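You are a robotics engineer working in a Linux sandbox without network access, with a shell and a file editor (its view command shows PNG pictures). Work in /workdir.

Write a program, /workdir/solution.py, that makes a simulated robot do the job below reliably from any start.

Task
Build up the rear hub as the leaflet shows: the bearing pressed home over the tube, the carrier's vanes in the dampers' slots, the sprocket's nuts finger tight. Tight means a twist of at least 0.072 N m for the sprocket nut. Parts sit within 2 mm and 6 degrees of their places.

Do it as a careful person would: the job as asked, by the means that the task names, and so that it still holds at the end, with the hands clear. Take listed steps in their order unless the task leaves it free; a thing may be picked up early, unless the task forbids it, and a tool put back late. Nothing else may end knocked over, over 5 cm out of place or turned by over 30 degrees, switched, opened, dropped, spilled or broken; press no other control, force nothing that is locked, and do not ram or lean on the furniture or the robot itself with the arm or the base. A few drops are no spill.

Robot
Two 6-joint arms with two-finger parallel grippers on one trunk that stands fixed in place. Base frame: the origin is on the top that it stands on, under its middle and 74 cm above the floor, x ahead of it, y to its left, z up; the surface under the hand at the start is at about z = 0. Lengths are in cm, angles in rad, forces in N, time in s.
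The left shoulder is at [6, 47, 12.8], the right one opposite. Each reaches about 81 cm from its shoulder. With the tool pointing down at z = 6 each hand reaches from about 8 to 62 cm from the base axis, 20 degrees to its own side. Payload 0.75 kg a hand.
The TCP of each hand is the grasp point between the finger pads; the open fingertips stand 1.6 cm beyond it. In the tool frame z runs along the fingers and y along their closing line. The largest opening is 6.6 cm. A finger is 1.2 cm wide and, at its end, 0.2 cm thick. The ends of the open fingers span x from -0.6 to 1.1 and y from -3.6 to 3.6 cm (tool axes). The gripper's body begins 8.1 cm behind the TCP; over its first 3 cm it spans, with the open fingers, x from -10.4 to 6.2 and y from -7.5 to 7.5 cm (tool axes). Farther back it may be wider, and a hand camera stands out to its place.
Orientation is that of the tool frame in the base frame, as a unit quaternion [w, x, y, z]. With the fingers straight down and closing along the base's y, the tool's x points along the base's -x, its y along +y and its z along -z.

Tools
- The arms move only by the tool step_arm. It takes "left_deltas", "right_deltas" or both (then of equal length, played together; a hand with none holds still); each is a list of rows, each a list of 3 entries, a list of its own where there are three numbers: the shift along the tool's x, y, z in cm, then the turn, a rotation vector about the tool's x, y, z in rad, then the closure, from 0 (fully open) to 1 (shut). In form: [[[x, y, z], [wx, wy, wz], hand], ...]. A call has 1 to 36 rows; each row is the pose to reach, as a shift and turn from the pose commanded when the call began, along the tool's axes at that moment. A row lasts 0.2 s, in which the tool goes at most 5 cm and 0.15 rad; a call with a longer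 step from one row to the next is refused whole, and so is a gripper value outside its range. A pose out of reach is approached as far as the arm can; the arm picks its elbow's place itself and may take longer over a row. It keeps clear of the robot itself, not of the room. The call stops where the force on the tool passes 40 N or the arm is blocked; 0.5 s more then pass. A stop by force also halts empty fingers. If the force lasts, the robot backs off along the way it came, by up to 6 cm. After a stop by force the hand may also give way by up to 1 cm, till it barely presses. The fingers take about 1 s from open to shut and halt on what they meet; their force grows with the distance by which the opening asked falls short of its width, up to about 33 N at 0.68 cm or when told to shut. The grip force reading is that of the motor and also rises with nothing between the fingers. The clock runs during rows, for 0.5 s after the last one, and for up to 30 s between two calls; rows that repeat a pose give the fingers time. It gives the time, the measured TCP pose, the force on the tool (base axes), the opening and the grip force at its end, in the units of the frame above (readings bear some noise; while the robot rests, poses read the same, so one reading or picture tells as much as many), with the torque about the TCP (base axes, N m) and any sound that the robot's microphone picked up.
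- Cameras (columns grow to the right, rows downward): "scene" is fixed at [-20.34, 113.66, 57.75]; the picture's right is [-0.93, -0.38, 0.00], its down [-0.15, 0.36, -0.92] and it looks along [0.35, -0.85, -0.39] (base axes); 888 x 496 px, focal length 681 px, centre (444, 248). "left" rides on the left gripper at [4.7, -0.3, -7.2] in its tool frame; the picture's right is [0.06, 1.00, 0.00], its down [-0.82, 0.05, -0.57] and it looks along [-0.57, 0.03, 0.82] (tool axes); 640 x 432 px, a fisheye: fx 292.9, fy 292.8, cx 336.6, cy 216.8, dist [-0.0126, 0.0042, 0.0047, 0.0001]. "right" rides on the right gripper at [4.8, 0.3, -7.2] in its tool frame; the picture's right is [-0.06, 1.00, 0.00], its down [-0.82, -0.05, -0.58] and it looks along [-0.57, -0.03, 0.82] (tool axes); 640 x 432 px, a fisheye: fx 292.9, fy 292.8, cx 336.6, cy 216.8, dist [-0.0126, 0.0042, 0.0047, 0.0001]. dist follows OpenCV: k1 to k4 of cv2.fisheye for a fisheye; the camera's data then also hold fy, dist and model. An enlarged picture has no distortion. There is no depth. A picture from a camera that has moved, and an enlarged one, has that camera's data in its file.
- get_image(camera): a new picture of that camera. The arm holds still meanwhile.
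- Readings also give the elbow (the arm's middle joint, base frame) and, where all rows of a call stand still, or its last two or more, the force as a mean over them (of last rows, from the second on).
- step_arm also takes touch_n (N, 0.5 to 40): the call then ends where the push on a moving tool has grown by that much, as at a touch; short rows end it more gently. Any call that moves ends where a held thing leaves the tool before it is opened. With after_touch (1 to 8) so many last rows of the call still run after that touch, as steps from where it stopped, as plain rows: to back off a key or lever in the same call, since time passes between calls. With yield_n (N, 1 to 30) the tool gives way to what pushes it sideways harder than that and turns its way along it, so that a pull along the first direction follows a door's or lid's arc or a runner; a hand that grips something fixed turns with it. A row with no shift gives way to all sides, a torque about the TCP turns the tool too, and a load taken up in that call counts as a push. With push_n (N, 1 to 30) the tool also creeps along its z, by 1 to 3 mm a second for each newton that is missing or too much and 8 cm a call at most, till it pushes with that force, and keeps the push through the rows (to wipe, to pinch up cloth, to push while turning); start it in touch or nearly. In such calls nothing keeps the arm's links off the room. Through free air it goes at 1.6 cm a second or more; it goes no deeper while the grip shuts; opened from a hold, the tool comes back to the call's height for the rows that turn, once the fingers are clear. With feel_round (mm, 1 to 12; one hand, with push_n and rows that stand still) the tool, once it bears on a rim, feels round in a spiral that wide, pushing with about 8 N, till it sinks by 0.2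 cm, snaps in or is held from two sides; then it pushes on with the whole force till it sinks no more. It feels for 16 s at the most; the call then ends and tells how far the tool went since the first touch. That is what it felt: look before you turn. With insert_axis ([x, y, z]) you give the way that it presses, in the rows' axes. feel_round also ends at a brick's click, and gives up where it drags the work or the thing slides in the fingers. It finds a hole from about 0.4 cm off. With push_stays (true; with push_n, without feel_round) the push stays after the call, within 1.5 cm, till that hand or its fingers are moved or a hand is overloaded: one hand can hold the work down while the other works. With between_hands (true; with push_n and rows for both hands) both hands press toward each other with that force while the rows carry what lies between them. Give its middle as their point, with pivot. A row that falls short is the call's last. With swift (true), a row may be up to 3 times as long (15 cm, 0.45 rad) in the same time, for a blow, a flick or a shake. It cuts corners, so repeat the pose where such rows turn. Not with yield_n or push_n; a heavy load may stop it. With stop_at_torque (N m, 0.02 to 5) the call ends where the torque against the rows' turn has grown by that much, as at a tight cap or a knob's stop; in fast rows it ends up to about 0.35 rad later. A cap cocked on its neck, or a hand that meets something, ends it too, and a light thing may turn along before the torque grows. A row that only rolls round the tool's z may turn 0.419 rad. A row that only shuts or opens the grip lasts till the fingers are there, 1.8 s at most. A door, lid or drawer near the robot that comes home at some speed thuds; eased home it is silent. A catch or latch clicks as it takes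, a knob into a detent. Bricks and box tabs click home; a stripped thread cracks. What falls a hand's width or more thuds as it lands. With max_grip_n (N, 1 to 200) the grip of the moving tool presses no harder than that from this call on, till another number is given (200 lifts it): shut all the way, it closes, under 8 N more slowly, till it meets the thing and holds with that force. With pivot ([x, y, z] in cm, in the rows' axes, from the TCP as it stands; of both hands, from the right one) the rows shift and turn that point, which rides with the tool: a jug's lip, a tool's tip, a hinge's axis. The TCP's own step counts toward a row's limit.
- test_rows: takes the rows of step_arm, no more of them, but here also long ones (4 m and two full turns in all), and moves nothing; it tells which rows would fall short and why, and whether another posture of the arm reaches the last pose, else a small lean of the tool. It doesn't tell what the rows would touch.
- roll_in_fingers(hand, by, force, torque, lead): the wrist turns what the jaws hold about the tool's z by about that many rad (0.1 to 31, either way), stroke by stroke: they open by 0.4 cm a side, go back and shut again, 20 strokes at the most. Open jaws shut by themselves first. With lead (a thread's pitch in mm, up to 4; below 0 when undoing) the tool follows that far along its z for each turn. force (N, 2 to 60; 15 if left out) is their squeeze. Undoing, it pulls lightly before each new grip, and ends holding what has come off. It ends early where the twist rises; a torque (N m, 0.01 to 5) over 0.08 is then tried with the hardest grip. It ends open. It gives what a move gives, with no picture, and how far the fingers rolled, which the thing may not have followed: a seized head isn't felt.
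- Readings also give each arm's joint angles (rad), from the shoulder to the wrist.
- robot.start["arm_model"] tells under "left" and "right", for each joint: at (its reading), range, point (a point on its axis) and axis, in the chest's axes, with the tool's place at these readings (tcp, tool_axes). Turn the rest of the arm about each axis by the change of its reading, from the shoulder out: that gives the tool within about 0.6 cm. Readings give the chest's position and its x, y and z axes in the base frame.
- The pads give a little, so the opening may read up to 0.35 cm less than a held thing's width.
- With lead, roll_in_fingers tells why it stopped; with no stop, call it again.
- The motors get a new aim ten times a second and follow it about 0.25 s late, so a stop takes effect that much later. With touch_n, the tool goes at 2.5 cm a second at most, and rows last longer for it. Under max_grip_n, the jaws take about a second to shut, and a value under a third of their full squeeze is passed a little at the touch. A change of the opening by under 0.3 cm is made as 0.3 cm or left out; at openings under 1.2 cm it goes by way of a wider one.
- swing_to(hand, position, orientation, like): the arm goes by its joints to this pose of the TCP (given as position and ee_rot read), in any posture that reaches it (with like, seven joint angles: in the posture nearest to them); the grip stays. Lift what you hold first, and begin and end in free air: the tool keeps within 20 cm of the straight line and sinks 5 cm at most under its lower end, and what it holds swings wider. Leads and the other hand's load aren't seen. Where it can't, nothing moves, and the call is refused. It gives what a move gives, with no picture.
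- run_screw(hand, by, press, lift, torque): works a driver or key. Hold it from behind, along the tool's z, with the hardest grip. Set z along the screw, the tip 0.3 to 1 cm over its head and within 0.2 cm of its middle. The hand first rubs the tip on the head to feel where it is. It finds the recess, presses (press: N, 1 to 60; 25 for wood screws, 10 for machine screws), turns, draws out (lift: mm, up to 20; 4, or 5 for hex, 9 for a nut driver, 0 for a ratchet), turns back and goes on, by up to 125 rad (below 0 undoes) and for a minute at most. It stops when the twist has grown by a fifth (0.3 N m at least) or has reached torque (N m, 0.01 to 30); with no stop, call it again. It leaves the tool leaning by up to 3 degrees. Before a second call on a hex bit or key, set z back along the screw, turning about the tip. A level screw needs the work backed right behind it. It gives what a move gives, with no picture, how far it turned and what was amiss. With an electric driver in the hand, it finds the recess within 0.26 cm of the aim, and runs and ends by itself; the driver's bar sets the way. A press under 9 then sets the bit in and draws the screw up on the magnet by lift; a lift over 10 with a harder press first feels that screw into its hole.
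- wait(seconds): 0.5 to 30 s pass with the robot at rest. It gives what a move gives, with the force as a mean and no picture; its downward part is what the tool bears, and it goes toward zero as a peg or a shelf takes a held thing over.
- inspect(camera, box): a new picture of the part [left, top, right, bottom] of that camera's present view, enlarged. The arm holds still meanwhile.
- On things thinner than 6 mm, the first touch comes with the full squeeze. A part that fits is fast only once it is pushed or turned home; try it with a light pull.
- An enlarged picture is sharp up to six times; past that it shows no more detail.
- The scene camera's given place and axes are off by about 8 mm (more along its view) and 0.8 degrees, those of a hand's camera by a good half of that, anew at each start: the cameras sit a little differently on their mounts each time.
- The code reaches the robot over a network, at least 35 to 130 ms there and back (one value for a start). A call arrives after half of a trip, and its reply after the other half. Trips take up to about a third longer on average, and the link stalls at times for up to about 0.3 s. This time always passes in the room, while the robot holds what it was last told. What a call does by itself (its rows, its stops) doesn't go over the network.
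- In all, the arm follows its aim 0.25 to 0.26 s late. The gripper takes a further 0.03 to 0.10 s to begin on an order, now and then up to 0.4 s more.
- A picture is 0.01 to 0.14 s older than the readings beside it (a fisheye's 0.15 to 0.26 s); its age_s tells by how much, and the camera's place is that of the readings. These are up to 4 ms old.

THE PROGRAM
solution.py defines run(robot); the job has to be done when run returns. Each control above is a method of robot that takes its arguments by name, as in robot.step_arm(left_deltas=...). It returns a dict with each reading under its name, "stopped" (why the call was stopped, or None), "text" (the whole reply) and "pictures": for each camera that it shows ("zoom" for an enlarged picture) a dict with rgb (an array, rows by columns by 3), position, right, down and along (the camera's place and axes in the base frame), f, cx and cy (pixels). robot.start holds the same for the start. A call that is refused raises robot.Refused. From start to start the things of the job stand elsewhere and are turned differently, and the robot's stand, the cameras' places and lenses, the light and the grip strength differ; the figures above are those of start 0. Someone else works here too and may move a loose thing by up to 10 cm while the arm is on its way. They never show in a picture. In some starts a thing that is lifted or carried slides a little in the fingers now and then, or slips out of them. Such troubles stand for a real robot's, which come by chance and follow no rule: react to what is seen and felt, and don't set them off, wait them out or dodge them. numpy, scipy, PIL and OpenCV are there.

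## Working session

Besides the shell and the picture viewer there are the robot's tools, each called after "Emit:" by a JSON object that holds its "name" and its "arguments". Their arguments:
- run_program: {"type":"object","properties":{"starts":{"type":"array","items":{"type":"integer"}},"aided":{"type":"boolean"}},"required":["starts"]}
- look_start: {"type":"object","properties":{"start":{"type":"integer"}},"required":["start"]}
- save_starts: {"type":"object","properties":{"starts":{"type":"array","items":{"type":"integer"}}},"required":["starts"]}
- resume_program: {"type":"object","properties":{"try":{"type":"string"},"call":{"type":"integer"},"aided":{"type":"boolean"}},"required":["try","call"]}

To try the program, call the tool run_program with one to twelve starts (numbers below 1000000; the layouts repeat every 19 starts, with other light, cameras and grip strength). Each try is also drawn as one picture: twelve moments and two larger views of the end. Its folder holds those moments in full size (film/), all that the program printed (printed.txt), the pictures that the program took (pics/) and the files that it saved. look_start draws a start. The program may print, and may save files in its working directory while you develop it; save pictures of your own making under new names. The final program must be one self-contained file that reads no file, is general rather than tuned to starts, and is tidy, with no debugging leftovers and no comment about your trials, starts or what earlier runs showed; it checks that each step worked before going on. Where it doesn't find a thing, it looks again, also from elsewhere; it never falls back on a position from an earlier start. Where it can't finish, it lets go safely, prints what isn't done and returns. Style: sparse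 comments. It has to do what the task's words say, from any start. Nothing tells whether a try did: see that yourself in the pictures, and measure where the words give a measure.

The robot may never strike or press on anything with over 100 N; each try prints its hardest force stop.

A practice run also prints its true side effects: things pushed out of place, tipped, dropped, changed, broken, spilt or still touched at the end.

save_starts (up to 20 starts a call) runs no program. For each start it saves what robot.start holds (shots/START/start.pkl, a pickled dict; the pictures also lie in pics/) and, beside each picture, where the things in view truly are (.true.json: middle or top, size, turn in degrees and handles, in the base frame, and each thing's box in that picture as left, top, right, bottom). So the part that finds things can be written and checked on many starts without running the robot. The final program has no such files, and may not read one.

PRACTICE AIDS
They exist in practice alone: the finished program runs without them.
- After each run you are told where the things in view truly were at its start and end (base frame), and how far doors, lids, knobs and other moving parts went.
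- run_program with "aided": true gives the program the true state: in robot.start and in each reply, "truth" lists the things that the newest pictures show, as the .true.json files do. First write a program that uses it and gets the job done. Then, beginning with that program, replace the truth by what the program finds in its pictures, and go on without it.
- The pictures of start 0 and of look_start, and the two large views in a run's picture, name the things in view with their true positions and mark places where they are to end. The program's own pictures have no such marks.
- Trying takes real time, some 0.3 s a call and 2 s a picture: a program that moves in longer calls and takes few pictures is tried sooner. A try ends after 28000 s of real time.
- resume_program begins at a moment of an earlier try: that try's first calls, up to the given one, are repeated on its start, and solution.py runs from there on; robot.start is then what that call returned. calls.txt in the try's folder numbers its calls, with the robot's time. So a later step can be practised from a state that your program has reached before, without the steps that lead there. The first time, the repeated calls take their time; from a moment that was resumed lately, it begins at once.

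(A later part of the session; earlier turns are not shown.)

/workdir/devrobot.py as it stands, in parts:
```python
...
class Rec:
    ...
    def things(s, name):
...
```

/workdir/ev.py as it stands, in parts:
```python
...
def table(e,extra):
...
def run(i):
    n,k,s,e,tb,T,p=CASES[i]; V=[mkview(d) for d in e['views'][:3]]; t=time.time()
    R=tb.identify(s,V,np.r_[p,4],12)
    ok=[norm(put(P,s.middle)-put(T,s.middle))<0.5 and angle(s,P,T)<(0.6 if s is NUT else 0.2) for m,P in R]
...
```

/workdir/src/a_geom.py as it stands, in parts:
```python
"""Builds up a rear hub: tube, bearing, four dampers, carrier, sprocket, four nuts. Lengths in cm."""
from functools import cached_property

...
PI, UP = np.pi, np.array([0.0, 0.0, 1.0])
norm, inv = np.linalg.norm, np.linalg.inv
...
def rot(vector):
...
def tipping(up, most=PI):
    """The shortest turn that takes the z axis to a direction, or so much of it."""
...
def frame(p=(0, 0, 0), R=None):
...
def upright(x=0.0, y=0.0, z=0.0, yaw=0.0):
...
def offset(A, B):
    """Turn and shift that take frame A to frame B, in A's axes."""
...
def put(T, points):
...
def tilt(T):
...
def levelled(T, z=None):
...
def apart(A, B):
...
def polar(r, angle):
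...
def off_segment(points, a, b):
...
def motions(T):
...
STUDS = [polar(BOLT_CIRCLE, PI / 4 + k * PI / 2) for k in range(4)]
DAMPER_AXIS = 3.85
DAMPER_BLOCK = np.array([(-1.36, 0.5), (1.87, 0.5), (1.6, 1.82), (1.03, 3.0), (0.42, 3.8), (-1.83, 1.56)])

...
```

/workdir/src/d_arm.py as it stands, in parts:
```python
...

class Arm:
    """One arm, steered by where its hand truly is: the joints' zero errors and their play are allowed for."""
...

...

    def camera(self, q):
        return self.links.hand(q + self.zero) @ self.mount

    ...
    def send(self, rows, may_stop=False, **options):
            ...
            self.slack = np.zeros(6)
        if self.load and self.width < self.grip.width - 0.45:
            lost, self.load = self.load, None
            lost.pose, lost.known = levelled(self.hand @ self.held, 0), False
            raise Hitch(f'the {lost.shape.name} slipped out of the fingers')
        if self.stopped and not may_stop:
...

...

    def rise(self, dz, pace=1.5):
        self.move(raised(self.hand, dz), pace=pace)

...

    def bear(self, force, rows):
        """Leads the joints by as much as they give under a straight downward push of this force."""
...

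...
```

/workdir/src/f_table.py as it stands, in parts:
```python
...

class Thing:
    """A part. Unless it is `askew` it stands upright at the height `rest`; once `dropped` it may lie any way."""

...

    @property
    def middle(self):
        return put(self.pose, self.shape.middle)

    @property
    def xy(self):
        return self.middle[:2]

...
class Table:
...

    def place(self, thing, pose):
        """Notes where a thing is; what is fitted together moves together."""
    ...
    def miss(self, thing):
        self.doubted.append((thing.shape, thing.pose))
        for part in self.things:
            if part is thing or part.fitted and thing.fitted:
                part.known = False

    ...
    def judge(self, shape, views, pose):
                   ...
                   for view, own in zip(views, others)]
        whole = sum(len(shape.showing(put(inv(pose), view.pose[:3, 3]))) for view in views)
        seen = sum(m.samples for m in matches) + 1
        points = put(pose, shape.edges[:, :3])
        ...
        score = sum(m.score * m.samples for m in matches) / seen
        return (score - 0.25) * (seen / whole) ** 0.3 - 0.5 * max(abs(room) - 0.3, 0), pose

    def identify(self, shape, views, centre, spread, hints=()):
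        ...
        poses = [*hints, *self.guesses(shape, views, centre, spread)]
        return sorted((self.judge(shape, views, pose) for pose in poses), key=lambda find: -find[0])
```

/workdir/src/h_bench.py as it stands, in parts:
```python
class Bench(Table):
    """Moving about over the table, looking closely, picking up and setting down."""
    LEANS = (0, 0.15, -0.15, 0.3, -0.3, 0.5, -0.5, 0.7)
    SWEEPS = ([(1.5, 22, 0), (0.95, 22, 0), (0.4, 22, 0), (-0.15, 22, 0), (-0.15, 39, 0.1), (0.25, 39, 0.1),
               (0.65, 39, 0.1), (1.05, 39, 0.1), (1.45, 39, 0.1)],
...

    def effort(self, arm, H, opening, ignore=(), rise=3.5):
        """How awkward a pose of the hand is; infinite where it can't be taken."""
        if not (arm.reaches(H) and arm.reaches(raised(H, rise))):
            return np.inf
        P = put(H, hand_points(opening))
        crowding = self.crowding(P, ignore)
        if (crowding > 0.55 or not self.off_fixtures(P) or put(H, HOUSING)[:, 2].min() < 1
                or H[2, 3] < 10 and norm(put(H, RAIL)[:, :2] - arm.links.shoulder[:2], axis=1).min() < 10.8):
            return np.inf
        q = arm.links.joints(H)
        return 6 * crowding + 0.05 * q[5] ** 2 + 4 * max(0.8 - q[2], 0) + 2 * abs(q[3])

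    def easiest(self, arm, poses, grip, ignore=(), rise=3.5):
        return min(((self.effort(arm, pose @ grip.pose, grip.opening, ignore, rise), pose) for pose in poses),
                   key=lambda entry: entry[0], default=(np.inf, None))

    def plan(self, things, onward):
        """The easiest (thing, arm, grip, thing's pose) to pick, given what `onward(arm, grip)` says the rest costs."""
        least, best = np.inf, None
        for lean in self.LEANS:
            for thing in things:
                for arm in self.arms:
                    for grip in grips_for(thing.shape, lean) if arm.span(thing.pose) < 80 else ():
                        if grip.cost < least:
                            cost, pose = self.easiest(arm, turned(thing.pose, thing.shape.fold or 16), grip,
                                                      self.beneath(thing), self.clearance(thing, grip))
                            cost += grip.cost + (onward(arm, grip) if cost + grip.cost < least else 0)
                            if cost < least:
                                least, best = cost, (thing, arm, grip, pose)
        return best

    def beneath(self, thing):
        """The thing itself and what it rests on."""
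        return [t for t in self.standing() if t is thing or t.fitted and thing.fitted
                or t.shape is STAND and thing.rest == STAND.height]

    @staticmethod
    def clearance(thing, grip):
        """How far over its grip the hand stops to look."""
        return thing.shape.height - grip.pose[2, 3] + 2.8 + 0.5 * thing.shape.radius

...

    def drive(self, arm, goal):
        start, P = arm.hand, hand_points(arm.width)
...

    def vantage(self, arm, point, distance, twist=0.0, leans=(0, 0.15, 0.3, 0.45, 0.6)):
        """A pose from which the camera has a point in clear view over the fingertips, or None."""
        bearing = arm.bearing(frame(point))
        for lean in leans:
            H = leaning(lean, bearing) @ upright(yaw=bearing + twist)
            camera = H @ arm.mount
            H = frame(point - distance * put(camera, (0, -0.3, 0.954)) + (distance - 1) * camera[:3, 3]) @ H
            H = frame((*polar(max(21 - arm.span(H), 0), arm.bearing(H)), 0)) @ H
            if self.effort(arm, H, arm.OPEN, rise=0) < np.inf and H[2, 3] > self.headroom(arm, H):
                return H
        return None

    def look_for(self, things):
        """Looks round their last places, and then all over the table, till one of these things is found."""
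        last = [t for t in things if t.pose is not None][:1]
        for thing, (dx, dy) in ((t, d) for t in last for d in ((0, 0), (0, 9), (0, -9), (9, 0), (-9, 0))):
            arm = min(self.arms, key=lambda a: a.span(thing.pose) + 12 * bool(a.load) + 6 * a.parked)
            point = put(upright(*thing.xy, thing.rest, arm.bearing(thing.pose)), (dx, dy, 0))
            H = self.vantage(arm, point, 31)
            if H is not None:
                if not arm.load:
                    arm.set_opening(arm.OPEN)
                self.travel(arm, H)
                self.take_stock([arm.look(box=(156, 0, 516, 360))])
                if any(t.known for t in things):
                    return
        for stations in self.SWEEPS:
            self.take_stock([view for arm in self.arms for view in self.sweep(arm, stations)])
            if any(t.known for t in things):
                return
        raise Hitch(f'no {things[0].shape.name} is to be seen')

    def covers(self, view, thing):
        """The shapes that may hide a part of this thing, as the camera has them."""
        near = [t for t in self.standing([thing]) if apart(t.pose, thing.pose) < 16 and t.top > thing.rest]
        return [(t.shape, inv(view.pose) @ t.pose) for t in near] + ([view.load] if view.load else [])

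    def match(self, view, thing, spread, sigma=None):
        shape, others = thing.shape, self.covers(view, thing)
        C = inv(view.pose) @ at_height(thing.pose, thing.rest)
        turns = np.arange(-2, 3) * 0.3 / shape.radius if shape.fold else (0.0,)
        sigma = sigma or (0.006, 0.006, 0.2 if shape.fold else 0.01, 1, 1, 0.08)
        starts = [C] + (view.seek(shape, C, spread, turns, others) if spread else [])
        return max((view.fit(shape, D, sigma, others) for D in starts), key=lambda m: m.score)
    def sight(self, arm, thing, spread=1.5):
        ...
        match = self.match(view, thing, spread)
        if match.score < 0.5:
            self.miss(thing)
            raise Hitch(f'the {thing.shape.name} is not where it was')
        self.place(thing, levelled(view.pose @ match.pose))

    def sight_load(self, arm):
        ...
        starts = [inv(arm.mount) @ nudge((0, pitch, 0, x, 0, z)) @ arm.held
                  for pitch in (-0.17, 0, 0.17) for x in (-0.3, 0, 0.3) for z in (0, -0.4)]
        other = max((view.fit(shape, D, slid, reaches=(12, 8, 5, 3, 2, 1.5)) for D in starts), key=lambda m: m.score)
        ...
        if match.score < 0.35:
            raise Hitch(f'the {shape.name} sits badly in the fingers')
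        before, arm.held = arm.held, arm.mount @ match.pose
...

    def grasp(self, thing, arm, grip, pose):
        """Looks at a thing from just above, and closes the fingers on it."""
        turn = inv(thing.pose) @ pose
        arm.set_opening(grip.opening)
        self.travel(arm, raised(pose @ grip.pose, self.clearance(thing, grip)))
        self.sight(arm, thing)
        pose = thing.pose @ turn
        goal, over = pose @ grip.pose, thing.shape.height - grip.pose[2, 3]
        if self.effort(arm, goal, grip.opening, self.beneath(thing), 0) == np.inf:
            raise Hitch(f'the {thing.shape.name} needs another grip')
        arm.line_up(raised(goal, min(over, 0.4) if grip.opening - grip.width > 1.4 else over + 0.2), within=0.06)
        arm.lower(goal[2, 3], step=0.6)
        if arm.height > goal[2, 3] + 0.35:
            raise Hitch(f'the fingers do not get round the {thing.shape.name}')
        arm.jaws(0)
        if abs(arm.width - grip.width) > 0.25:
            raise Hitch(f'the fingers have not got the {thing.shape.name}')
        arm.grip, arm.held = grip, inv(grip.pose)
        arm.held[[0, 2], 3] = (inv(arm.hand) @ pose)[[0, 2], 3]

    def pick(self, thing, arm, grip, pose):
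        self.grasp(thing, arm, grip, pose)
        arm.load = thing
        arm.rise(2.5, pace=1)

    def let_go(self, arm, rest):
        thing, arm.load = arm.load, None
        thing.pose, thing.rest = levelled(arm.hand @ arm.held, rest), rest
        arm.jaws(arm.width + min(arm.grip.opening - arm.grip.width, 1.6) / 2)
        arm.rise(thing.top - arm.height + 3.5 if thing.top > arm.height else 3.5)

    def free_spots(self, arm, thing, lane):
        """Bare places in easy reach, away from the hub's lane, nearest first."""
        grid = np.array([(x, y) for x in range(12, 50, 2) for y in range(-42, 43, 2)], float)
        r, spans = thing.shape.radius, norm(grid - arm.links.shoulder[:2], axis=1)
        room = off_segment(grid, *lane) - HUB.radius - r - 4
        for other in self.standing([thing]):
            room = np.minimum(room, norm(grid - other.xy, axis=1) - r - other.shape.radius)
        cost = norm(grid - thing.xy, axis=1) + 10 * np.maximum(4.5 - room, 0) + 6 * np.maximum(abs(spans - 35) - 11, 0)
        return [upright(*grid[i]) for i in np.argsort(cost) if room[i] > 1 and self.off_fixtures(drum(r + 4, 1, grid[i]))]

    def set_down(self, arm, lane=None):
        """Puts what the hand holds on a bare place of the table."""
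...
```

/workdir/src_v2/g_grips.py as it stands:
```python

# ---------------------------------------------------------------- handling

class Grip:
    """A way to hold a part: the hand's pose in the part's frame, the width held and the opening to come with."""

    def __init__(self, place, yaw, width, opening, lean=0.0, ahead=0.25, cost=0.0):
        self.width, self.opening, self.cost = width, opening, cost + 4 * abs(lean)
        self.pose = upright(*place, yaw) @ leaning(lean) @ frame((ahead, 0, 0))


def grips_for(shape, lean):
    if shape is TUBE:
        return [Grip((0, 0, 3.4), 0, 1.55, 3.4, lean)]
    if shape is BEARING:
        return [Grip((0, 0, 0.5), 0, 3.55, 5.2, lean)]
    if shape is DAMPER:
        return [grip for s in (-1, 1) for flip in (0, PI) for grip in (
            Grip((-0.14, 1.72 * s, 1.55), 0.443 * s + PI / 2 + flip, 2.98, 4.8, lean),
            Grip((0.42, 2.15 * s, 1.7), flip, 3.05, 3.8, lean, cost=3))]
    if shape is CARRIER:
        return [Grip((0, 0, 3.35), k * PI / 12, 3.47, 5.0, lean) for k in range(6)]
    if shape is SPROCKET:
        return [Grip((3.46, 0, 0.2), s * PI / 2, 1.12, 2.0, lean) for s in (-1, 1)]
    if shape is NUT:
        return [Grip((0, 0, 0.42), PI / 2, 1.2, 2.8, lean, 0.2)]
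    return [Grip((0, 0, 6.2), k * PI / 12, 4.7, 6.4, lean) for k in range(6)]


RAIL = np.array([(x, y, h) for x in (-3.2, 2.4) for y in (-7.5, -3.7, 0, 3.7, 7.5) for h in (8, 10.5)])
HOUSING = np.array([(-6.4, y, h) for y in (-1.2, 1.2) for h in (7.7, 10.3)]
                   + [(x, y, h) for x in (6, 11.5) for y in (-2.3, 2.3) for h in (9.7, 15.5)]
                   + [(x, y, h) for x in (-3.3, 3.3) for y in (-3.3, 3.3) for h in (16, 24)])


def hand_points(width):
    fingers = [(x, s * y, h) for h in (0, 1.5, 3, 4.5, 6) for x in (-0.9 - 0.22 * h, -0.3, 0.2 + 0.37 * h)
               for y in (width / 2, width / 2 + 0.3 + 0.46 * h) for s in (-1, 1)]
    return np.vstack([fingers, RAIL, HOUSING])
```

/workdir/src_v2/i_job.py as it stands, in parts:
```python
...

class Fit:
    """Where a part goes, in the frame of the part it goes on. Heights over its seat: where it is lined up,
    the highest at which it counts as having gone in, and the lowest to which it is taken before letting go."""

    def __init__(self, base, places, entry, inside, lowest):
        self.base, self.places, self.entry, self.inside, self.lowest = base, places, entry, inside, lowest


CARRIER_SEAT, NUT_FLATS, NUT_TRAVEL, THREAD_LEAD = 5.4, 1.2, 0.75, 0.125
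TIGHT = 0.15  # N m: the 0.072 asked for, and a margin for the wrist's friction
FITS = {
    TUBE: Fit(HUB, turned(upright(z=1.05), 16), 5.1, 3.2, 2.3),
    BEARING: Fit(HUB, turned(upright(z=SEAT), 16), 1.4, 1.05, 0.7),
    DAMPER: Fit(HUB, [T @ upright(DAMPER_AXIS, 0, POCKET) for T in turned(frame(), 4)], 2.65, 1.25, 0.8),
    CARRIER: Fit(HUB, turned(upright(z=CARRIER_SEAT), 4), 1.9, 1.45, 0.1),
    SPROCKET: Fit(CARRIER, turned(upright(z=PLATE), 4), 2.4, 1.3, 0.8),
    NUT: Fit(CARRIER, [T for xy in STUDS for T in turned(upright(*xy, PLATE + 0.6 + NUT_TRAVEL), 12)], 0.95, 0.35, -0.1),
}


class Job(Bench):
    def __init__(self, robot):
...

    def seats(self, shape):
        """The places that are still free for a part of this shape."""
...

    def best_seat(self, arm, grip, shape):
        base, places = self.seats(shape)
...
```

```bash
cd /workdir && python3 - <<'E'
# ---------------- arm
s=open('src/d_arm.py').read()
s=s.replace('''        if self.load and self.width < self.grip.width - 0.45:
            lost, self.load = self.load, None
            lost.pose, lost.known = levelled(self.hand @ self.held, 0), False
''','''        if self.load and self.width < max(self.grip.width - 0.6, self.grip.width / 2):
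            lost, self.load = self.load, None
            lost.lose(self.hand @ self.held)
''')
a=s.index('    def rise('); b=s.index('    def bear(')
s=s[:a]+'''    def rise(self, dz, pace=1.5, along=UP):
        self.move(raised(self.hand, dz, along), pace=pace)

    def line_up(self, goal, point=(0, 0, 0), along=UP):
        """Comes down to just over the goal, so that every large joint ends turning one way, and trims the rest."""
        self.move(frame((*polar(0.65, self.bearing(goal) + PI / 2), 0)) @ raised(goal, 2.6, along), pace=3, hold=0)
        self.move(raised(goal, 1.7, along), raised(goal, 0.7, along), pace=0.5)
        for trims in range(7):
            H = self.hand
            here = put(H, point)
            over = here[2] - put(goal, point)[2]
            miss = put(raised(goal, over, along), point) - here
            if norm(miss) < 0.05 and over < 0.45 or trims == 6:
                break
            bend = np.clip(miss[:2] @ polar(1, self.bearing(H)), -0.15, 0.15) / self.links.palm
            trimmed = frame(here + miss) @ leaning(bend, self.bearing(H)) @ frame(-here) @ H
            self.move(raised(trimmed, -0.4 * max(over, 0), along), pace=0.5)
        if norm(miss) > 0.25:
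            raise Hitch('the hand does not get to its place')

    def lower(self, z, step=0.45, along=UP):
        """Goes down to a height in short steps, and stops early where it touches something."""
        least = self.push
        for _ in range(int((self.height - z) / step) + 6):
            left = self.height - z
            if left < 0.08 or self.push > least + 3.5:
                return
            least = min(least + 0.7, self.push)
            self.rise(-min(step, left - 0.1 * (left > 0.4)), 0.4, along)

'''+s[b:]
open('src/d_arm.py','w').write(s)

# ---------------- grips
open('src/g_grips.py','w').write('''

# ---------------------------------------------------------------- handling

RAIL = np.array([(x, y, h) for x in (-3.2, 2.4) for y in (-7.5, -3.7, 0, 3.7, 7.5) for h in (8, 10.5)])
HOUSING = np.array([(-6.4, y, h) for y in (-1.2, 1.2) for h in (7.7, 10.3)]
                   + [(x, y, h) for x in (6, 11.5) for y in (-2.3, 2.3) for h in (9.7, 15.5)]
                   + [(x, y, h) for x in (-3.3, 3.3) for y in (-3.3, 3.3) for h in (16, 24)])
FINGER = np.array([(x, y, h) for h in (0, 0.3, 0.7, 1.2, 1.8, 2.6, 3.6, 4.8, 6) for y in (0.1 * h, 0.2 + 0.48 * h)
                   for x in (-min(0.75 + 0.6 * h, 0.85 + 0.22 * h), -0.3, 0.13 + 0.38 * h)])


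def hand_points(width):
    finger = FINGER + (0, width / 2, 0)
    return np.vstack([RAIL, HOUSING, finger, finger * (1, -1, 1)])


def slant(H):
    """The way up, per unit of height, that keeps between the open fingers."""
    along = UP - H[:3, 1] * H[2, 1]
    return along / max(along[2], 0.3)


class Grip:
    """A way to hold a part: the hand's pose in the part's frame, the width held and the opening to come with."""

    def __init__(self, pose, width, opening, cost=0.0):
        self.pose, self.width, self.opening, self.cost = pose, width, opening, cost


@cache
def upright_grips(shape):
    """Grips on a standing part that also serve for fitting it."""
    jaws = {
        TUBE: [(upright(z=3.4), 1.55, 3.4, 0)],
        BEARING: [(upright(z=0.5), 3.55, 5.2, 0)],
        DAMPER: [entry for s in (-1, 1) for flip in (0, PI) for entry in (
            (upright(-0.14, 1.72 * s, 1.55, 0.443 * s + PI / 2 + flip), 2.98, 4.8, 0),
            (upright(0.42, 2.15 * s, 1.7, flip), 3.05, 3.8, 3))],
        CARRIER: [(upright(z=3.35, yaw=k * PI / 12), 3.47, 5.0, 0) for k in range(6)],
        SPROCKET: [(upright(3.46, 0, 0.2, s * PI / 2), 1.12, 2.0, 0) for s in (-1, 1)],
        NUT: [(upright(z=0.42, yaw=PI / 2), NUT_FLATS, 2.8, 0)],
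        HUB: [(upright(z=6.2, yaw=k * PI / 12), 4.7, 6.4, 0) for k in range(6)],
    }[shape]
    return [Grip(T @ leaning(lean) @ frame((0.2 if shape is NUT else 0.25, 0, 0)), width, opening, cost + 4 * abs(lean))
            for T, width, opening, cost in jaws for lean in (0, 0.15, -0.15, 0.3, -0.3, 0.5, -0.5, 0.7)]


@cache
def all_round_grips(shape):
    """Grips from every side, for a part that lies askew."""
    def faces(x, y, z):
        return frame((x, y, z), rot((PI / 2, 0, 0)))
    jaws = {
        TUBE: [(upright(z=z), 1.55, 0) for z in (1.1, 2.4, 3.7)] + [(faces(0, 0, 2.4), 4.7, 3)],
        BEARING: [(upright(z=0.6), 3.55, 0), (faces(1.2, 0, 0.6), 1.1, 2)],
        DAMPER: [entry for s in (-1, 1) for entry in (
            (upright(-0.14, 1.72 * s, 1.5, 0.443 * s + PI / 2), 2.98, 0), (upright(0.42, 2.15 * s, 1.5), 3.05, 2),
            (faces(0.1, 1.7 * s, 1.2), 2.3, 1), (faces(0.4, 2.7 * s, 1.2), 2.3, 2))],
        CARRIER: [(upright(z=3.9, yaw=k * PI / 12), 3.47, 0) for k in range(6)]
        + [(upright(3.5, 0, 0.6), 0.7, 3), (faces(4.2, 4.2, 1.45), 1.6, 3), (faces(5.5, 2.3, 1.45), 1.6, 3)],
        SPROCKET: [(upright(3.46, 0, 0.3, PI / 2), 1.12, 0), (faces(6.4, 0, 0.3), 0.5, 3), (faces(4.3, 4.3, 0.3), 0.5, 3)],
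        NUT: [(upright(z=0.7, yaw=PI / 2), NUT_FLATS, 0), (upright(z=0.45), 1.55, 1), (upright(z=0.2, yaw=PI / 2), 1.6, 2),
              (faces(0, 0, 0.52), 0.95, 2)],
    }[shape]
    grips = [Grip(T @ leaning(lean) @ upright(0, 0, -depth, flip) @ frame((0.28, 0, 0)), width, width + gape,
                  cost + 2 * (0.6 - depth) + 1.5 * (1.4 - gape))
             for T, width, cost in jaws for lean in np.arange(24) * PI / 12 for flip in (0, PI)
             for depth in (0.6, 0.25, -0.1) for gape in (1.4, 0.8)]
    return [grip for grip in grips if shape.gap(put(grip.pose, hand_points(grip.width + 0.15))).min() > -0.06
            and shape.gap(put(grip.pose, hand_points(grip.opening))).min() > 0.15]
''')
s=open('src/a_geom.py').read()
s=s.replace('from functools import cached_property','from functools import cache, cached_property')
s=s.replace("DAMPER_AXIS = 3.85\n","CARRIER_SEAT, NUT_FLATS, NUT_TRAVEL, THREAD_LEAD, DAMPER_AXIS = 5.4, 1.2, 0.75, 0.125, 3.85\n")
open('src/a_geom.py','w').write(s)

# ---------------- table
j=open('src/i_job.py').read()
a=j.index('class Fit:'); b=j.index('class Job(')
j=j[:a]+"TIGHT = 0.15  # N m: the 0.072 asked for, and a margin for the wrist's friction\n\n\n"+j[b:]
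a=j.index('    def seats('); b=j.index('    def best_seat(')
seats=j[a:b]; j=j[:a]+j[b:]
open('src/i_job.py','w').write(j)
s=open('src/f_table.py').read()
s=s.replace('class Thing:','''class Fit:
    """Where a part goes, in the frame of the part it goes on. Heights over its seat: where it is lined up,
    the highest at which it counts as having gone in, and the lowest to which it is taken before letting go."""

    def __init__(self, base, places, entry, inside, lowest):
        self.base, self.places, self.entry, self.inside, self.lowest = base, places, entry, inside, lowest


FITS = {
    TUBE: Fit(HUB, turned(upright(z=1.05), 16), 5.1, 3.2, 2.3),
    BEARING: Fit(HUB, turned(upright(z=SEAT), 16), 1.4, 1.05, 0.7),
    DAMPER: Fit(HUB, [T @ upright(DAMPER_AXIS, 0, POCKET) for T in turned(frame(), 4)], 2.65, 1.25, 0.8),
    CARRIER: Fit(HUB, turned(upright(z=CARRIER_SEAT), 4), 1.9, 1.45, 0.1),
    SPROCKET: Fit(CARRIER, turned(upright(z=PLATE), 4), 2.4, 1.3, 0.8),
    NUT: Fit(CARRIER, [T for xy in STUDS for T in turned(upright(*xy, PLATE + 0.6 + NUT_TRAVEL), 12)], 0.95, 0.35, -0.1),
}


class Thing:''',1)
s=s.replace("    def place(self, thing, pose):",seats+"    def place(self, thing, pose):")
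s=s.replace('''        whole = sum(len(shape.showing(put(inv(pose), view.pose[:3, 3]))) for view in views)
''','').replace("(seen / whole) ** 0.3","(seen / len(views) / shape.detail) ** 0.5")
s=s.replace('''        return sorted((self.judge(shape, views, pose) for pose in poses), key=lambda find: -find[0])
''','''        return max((self.judge(shape, views, pose) for pose in poses), key=lambda find: find[0], default=(0, None))

    def note_find(self, thing, pose):
        """Notes whether a part that has turned up is in a seat, stands on the table, or lies askew."""
        shape, (base, places) = thing.shape, self.seats(thing.shape)
        if shape.reversible and pose[2, 2] < 0:
            pose = overturned(shape, pose)
        thing.pose, thing.rest, thing.askew, thing.known, thing.dropped = pose, 0.0, True, True, False
        for place in places if base.fitted else ():
            d = offset(base.pose @ place, pose)
            if (norm(d[3:5]) < 0.35 and norm(d[:2]) * shape.extent < 0.4 and abs(d[2]) * shape.radius < 0.5
                    and d[5] < (1.05 if shape is BEARING else 0.35)):
                thing.pose, thing.rest, thing.askew, thing.fitted = base.pose @ place, base.rest + place[2, 3], False, True
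                return
        if tilt(pose) * shape.extent < 0.25 and pose[2, 3] < 0.35:
            thing.pose, thing.askew = levelled(pose, 0), False
        else:
            thing.pose = raised(pose, -min(thing.points[:, 2].min(), 0.35) * (thing.points[:, 2].min() < 0.35))
''')
s=s.replace('class Thing:','''def overturned(shape, pose):
    return pose @ frame((0, 0, shape.height), rot((PI, 0, 0)))


class Thing:''',1)
open('src/f_table.py','w').write(s)

# ---------------- bench
s=open('src/h_bench.py').read()
s=s.replace("    LEANS = (0, 0.15, -0.15, 0.3, -0.3, 0.5, -0.5, 0.7)\n","")
a=s.index('    def effort('); b=s.index('    def drive(')
s=s[:a]+'''    def effort(self, arm, H, opening, ignore=(), rise=3.5):
        """How awkward a pose of the hand is; infinite where it can't be taken."""
        P = put(H, hand_points(opening))
        if (P[:, 2].min() < -0.03 or P[:len(RAIL) + len(HOUSING), 2].min() < 1 or not arm.reaches(H)
                or not arm.reaches(raised(H, rise, slant(H))) or not self.off_fixtures(P)
                or H[2, 3] < 10 and norm(P[:len(RAIL), :2] - arm.links.shoulder[:2], axis=1).min() < 10.8):
            return np.inf
        P = np.vstack([P, P + slant(H), P + 2 * slant(H)])
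        gaps = np.array([1.2] + [min(t.gap(P).min(), 1.2) for t in self.near(P, 1.2, ignore)])
        if gaps.min() < 0.12:
            return np.inf
        q = arm.links.joints(H)
        return 3.5 * ((1.2 - gaps) ** 2).sum() + 0.05 * q[5] ** 2 + 4 * max(0.8 - q[2], 0) + 2 * abs(q[3])

    def easiest(self, arm, poses, grip, ignore=(), rise=3.5, lean=1.0):
        """The least effort of holding a part at one of these poses, and that pose."""
        return min(((self.effort(arm, pose @ grip.pose, grip.opening, ignore, rise), pose) for pose in poses
                    if pose[2, :3] @ grip.pose[:3, 2] > np.cos(lean)), key=lambda entry: entry[0], default=(np.inf, None))

    def plan(self, things, onward=lambda thing, arm, grip: 0):
        """The easiest (thing, arm, grip, thing's pose) to pick, given what `onward` says the rest costs."""
        ways = [(thing, arm, grip) for thing in things for arm in self.arms if arm.span(thing.pose) < 80
                for grip in (all_round_grips if thing.askew else upright_grips)(thing.shape)]
        least, best = np.inf, None
        for thing, arm, grip in sorted(ways, key=lambda way: way[2].cost):
            if grip.cost < least:
                cost, pose = self.easiest(arm, turned(thing.pose, thing.shape.fold or 16), grip, self.beneath(thing),
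                                          self.clearance(thing, thing.pose @ grip.pose))
                cost += grip.cost + (onward(thing, arm, grip) if cost + grip.cost < least else 0)
                if cost < least:
                    least, best = cost, (thing, arm, grip, pose)
        return best

    def beneath(self, thing):
        """An upright thing itself and what it rests on."""
        return [t for t in self.standing() if not thing.askew and (
            t is thing or t.fitted and thing.fitted or t.shape is STAND and thing.rest == STAND.height)]

    @staticmethod
    def clearance(thing, H):
        """How far over its grip the hand stops to look."""
        return min(thing.top - H[2, 3], 3.0) + 2.8 + 0.5 * thing.shape.radius

    def headroom(self, arm, H):
        """The height at which hand and load pass safely over this spot; an empty hand allows for a shifted hub."""
        P, margin = put(H, hand_points(arm.width)), 1.7
        if arm.load:
            P = np.vstack([P, put(H @ arm.held, arm.load.shape.edges[::3, :3])])
            margin += 0.15 * arm.load.shape.radius
        lifts = [(self.crown.top if not self.crown.known else 0.6 if arm.load else 5.5) - P[:, 2].min()]
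        for t in self.standing():
            girth = (t.shape.extent if t.askew else t.shape.radius) + (12.5 if t.fitted and not arm.load else 2.5)
            lifts.append((t.top - P[:, 2] - 1.3 * np.maximum(norm(P[:, :2] - t.xy, axis=1) - girth, 0)).max())
        return H[2, 3] + max(lifts) + margin

    def route(self, arm, *stops):
        """Poses along these stops; a load is kept as low as it may be."""
        poses = [stops[0]]
        for stop in stops[1:]:
            poses += arm.path(poses[-1], stop, 3.0 if arm.load else 4.0)
        least = [max(end[2, 3] - 1.3 * apart(H, end) for end in (stops[0], stops[-1])) if arm.load else H[2, 3] for H in poses]
        return [at_height(H, max(z, self.headroom(arm, H))) for H, z in zip(poses, least)]

'''+s[b:]
a=s.index('    def vantage('); b=s.index('    def covers(')
s=s[:a]+'''    def vantage(self, arm, point, distance, twist=0.0, leans=(0, 0.15, 0.3, 0.45, 0.6)):
        """A pose from which the camera has a point in clear view over the fingertips, or None."""
        bearing = arm.bearing(frame(point))
        for lean, away in ((lean, distance + more) for lean in leans for more in (0, 2, 4)):
            H = leaning(lean, bearing) @ upright(yaw=bearing + twist)
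            camera = H @ arm.mount
            H = frame(point - away * put(camera, (0, -0.3, 0.954)) + (away - 1) * camera[:3, 3]) @ H
            H = frame((*polar(max(21 - arm.span(H), 0), arm.bearing(H)), 0)) @ H
            if self.effort(arm, H, arm.OPEN, rise=0) < np.inf and H[2, 3] > self.headroom(arm, H):
                return H
        return None

    def watcher(self, point):
        arm = min(self.arms, key=lambda a: abs(a.span(frame(point)) - 34) + 15 * bool(a.load) + 6 * a.parked)
        if not arm.load:
            arm.set_opening(arm.OPEN)
        return arm

    def circle(self, point, distance, points=None):
        """Pictures of a place from three sides."""
        arm, views = self.watcher(point), []
        poses = [H for H in (self.vantage(arm, point, distance, twist) for twist in (0, 2.1, -2.1, 1, -1)) if H is not None]
        for H in sorted(poses[:3], key=lambda H: arm.links.joints(H)[5] * np.copysign(1, -arm.q[5])):
            self.travel(arm, H)
            views.append(arm.look(points, box=(166, 0, 506, 340)))
        return views

    def locate(self, thing, centre):
        """Looks for a part that may lie any way near a place: broadly first, then closely."""
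        shape, (base, places) = thing.shape, self.seats(thing.shape)
        views = self.circle(centre, 27)
        if views and self.crown.known and norm(self.crown.xy - centre[:2]) < 14:
            match = self.match(views[0], self.crown, 3)
            if match.score > 0.5:
                self.place(self.crown, levelled(views[0].pose @ match.pose))
        seats = [base.pose @ P for P in places[::4 if len(places) > 4 else 1] if base.fitted]
        merit, pose = self.identify(shape, views, centre, 12, seats)
        if merit > 0.12:
            centre, spread = put(pose, shape.middle), 0.4 + 0.2 * shape.extent
            views = self.circle(centre, 18 + shape.extent, centre + (shape.extent + 1) * DIRECTIONS[::8])
            merit, pose = self.identify(shape, views, centre, spread, [pose, overturned(shape, pose)])
        if merit > 0.2:
            self.note_find(thing, pose)
        return thing.known

    def glance_round(self, things, last):
        """Looks for things that stand upright round the place of one that has been moved."""
        for shift in ((0, 0, 0), (0, 9, 0), (0, -9, 0), (9, 0, 0), (-9, 0, 0)):
            arm = self.watcher(last.middle)
            H = self.vantage(arm, put(upright(*last.xy, last.rest, arm.bearing(last.pose)), shift), 31)
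            if H is not None:
                self.travel(arm, H)
                self.take_stock([arm.look(box=(156, 0, 516, 360))])
                if any(t.known for t in things):
                    return True
        return False

    def suspects(self, views, near):
        """Places within reach where the pictures show something that isn't accounted for."""
        clues = Counter(clue for view in views for clue in view.clues(1.0, 5, 15))
        places = []
        for xy in sorted(clues, key=lambda xy: norm(near - xy) / clues[xy]):
            T = upright(*xy)
            if (xy[0] > -8 and abs(xy[1]) < 58 and min(arm.span(T) for arm in self.arms) < 66
                    and all(apart(T, other) > 9 for other in places)):
                places.append(T)
        return [T[:3, 3] + 2 * UP for T in places[:6]]

    def look_for(self, things):
        """Looks round their last places, and then all over the table, till one of these things is found."""
        thing = max(things, key=lambda t: t.pose is not None)
        near = self.hub.xy if thing.pose is None else thing.xy
        if thing.pose is not None and not thing.dropped and self.glance_round(things, thing):
            return
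        if thing.pose is not None and not thing.fitted and self.locate(thing, np.r_[near, 4]):
            return
        for stations in self.SWEEPS:
            views = [view for arm in self.arms for view in self.sweep(arm, stations)]
            self.take_stock(views)
            if any(t.known for t in things) or not thing.fitted and any(
                    self.locate(thing, place) for place in self.suspects(views, near) + [np.r_[self.hub.xy, 6]]):
                return
        raise Hitch(f'no {thing.shape.name} is to be seen')

'''+s[b:]
s=s.replace('''        shape, others = thing.shape, self.covers(view, thing)
''','''        shape, others = thing.shape, self.covers(view, thing)
        if thing.askew:
            sigma = motions(frame(shape.middle, thing.pose[:3, :3].T)) @ np.diag([0.03] * 3 + [0.4, 0.4, 0.1])
            return view.fit(shape, inv(view.pose) @ thing.pose, sigma, others, (14, 10, 7, 5, 3, 2, 1.5))
''')
s=s.replace('''        if match.score < 0.5:
            self.miss(thing)
            raise Hitch(f'the {thing.shape.name} is not where it was')
        self.place(thing, levelled(view.pose @ match.pose))
''','''        if match.score < (0.35 if thing.askew else 0.5):
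            self.miss(thing)
            raise Hitch(f'the {thing.shape.name} is not where it was')
        self.place(thing, view.pose @ match.pose if thing.askew else levelled(view.pose @ match.pose))
''')
s=s.replace("for pitch in (-0.17, 0, 0.17) for x in (-0.3, 0, 0.3) for z in (0, -0.4)]","for pitch in np.arange(-3, 4) * 0.17 for x in (-0.7, -0.3, 0, 0.3, 0.7) for z in (0, -0.4)]")
a=s.index('    def grasp('); b=s.index('    def free_spots(')
s=s[:a]+'''    def grasp(self, thing, arm, grip, pose):
        """Looks at a thing from just above, and closes the fingers on it."""
        turn, goal = inv(thing.pose) @ pose, pose @ grip.pose
        arm.set_opening(grip.opening)
        self.travel(arm, raised(goal, self.clearance(thing, goal), slant(goal)))
        self.sight(arm, thing)
        pose = thing.pose @ turn
        goal, along = pose @ grip.pose, slant(goal)
        if not thing.askew and self.effort(arm, raised(goal, 0.15), grip.opening, self.beneath(thing), 0) == np.inf:
            raise Hitch(f'the {thing.shape.name} needs another grip')
        over = min(thing.top - goal[2, 3], 2.0)
        arm.line_up(raised(goal, min(over, 0.4) if grip.opening - grip.width > 1.45 else over + 0.2, along), along=along)
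        arm.lower(goal[2, 3], 0.6, along)
        if arm.height > goal[2, 3] + 0.35:
            raise Hitch(f'the fingers do not get round the {thing.shape.name}')
        arm.jaws(0)
        if arm.width > grip.width + 0.15 and not thing.askew:
            arm.jaws(grip.opening)
            arm.rise(0.15)
            arm.jaws(0)
        if abs(arm.width - grip.width) > (0.4 if thing.askew else 0.2):
            raise Hitch(f'the fingers have not got the {thing.shape.name}')
        arm.grip, arm.held = Grip(grip.pose, arm.width, grip.opening), inv(grip.pose)
        arm.held[[0, 2], 3] = (inv(arm.hand) @ pose)[[0, 2], 3]

    def pick(self, thing, arm, grip, pose):
        self.grasp(thing, arm, grip, pose)
        arm.load = thing
        arm.rise(2.5, pace=1)

    def let_go(self, arm, rest):
        thing, arm.load = arm.load, None
        pose = arm.hand @ arm.held
        thing.pose, thing.askew = overturned(thing.shape, pose) if thing.shape.reversible and pose[2, 2] < 0 else pose, True
        top = thing.top
        if tilt(thing.pose) < 0.2:
            thing.pose, thing.rest, thing.askew = levelled(thing.pose, rest), rest, False
        else:
            thing.lose(thing.pose)
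        arm.jaws(arm.width + np.clip(arm.grip.opening - arm.grip.width, 0.8, 1.6) / 2)
        arm.rise(max(top - arm.height, 0) + 3.5, along=slant(arm.hand))

'''+s[b:]
a=s.index('    def set_down(')
s=s[:a]+'''    def best_rest(self, arm, shape, grip, spots):
        """The cost and the hand's pose for putting a held part on one of the spots, as nearly upright as can be."""
        up = grip.pose[2, :3] * (np.copysign(1, grip.pose[2, 2]) if shape.reversible else 1)
        angle = np.arccos(np.clip(up[2], -1, 1))
        for lean in [a for a in (angle, 1.3, 1.1, 0.95, 0.85, 0.75, 0.65, 0.5, 0.3, 0) if a <= min(angle, 1.3)]:
            pose = frame(R=tipping(up, lean).T) @ inv(grip.pose)
            pose = frame((*-put(pose, shape.middle)[:2], -put(pose, shape.edges[:, :3])[:, 2].min())) @ pose
            for spot in spots:
                cost, best = self.easiest(arm, [T @ pose for T in turned(spot, 16)], grip, lean=1.4)
                if cost < 2:
                    return cost + 8 * max(angle - lean - 0.15, 0), best @ grip.pose
        return np.inf, None

    def set_down(self, arm, lane=None):
        """Puts what the hand holds on a bare place of the table."""
        thing = arm.load
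        thing.pose = arm.hand @ arm.held
        spots = self.free_spots(arm, thing, lane)[:40:4]
        for close in (False, True):
            goal = self.best_rest(arm, thing.shape, arm.hold, spots)[1]
            if goal is None:
                raise Hitch(f'there is no room for the {thing.shape.name}')
            self.travel(arm, raised(goal, 2.5))
            if not close:
                with suppress(Unclear):
                    self.sight_load(arm)
        arm.move(raised(goal, 1.0), pace=0.7)
        arm.lower(goal[2, 3] - 0.3, 0.3)
        self.let_go(arm, 0.0)

    def shift(self, things, lane=None):
        """Stands one of these things on a free place, or else a neighbour that keeps the fingers off it."""
        spots = cache(lambda thing, arm: self.free_spots(arm, thing, lane)[:40:12])
        neighbours = [t for t in self.near(things[0].points, 4, things) if t in self.loose() and t.shape is not SPROCKET]
        for group in (things, neighbours):
            way = self.plan(group, lambda thing, arm, grip: self.best_rest(arm, thing.shape, grip, spots(thing, arm))[0])
            if way:
                self.pick(*way)
                self.set_down(way[1], lane)
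                return
        raise Hitch(f'the {things[0].shape.name} is out of reach')
'''
s=s.replace("room = off_segment(grid, *lane) - HUB.radius - r - 4","room = off_segment(grid, *(lane or [self.hub.xy] * 2)) - HUB.radius - r - 4")
s=s.replace("raise Hitch(f'the {shape.name} sits badly in the fingers')","raise Unclear(f'the {shape.name} sits badly in the fingers')")
open('src/h_bench.py','w').write(s)

s=open('src/c_kin.py').read()
s=s if 'class Unclear' in s else s
open('src/c_kin.py','w').write(s)
s=open('src/d_arm.py').read()
s=s.replace('''class Arm:''','''class Unclear(Hitch):
    """A picture doesn't show how a part sits in the fingers."""


class Arm:''',1)
s=s.replace('''    def camera(self, q):''','''    @property
    def hold(self):
        """The grip as it is now, with any sliding of the load."""
        return Grip(inv(self.held), self.grip.width, self.grip.opening)

    def camera(self, q):''')
open('src/d_arm.py','w').write(s)
s=open('src/a_geom.py').read()
s=s.replace('from functools import','from collections import Counter\nfrom contextlib import suppress\nfrom functools import')
open('src/a_geom.py','w').write(s)
s=open('src/f_table.py').read()
s=s.replace('''        self.doubted.append((thing.shape, thing.pose))
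''','''        self.doubted.append((thing.shape, thing.pose))
        if thing.askew:
            thing.lose(thing.pose)
''')
open('src/f_table.py','w').write(s)
E
grep -n "class Hitch" -A3 src/*.py | head; sed -i 's/R=tb.identify(s,V,np.r_\[p,4\],12)/R=[tb.identify(s,V,np.r_[p,4],12)]/' ev.py
```

```text
src/d_arm.py:3:class Hitch(Exception):
src/d_arm.py-4-    """Something didn't go as planned, and the step has to be tried afresh."""
src/d_arm.py-5-
src/d_arm.py-6-
```

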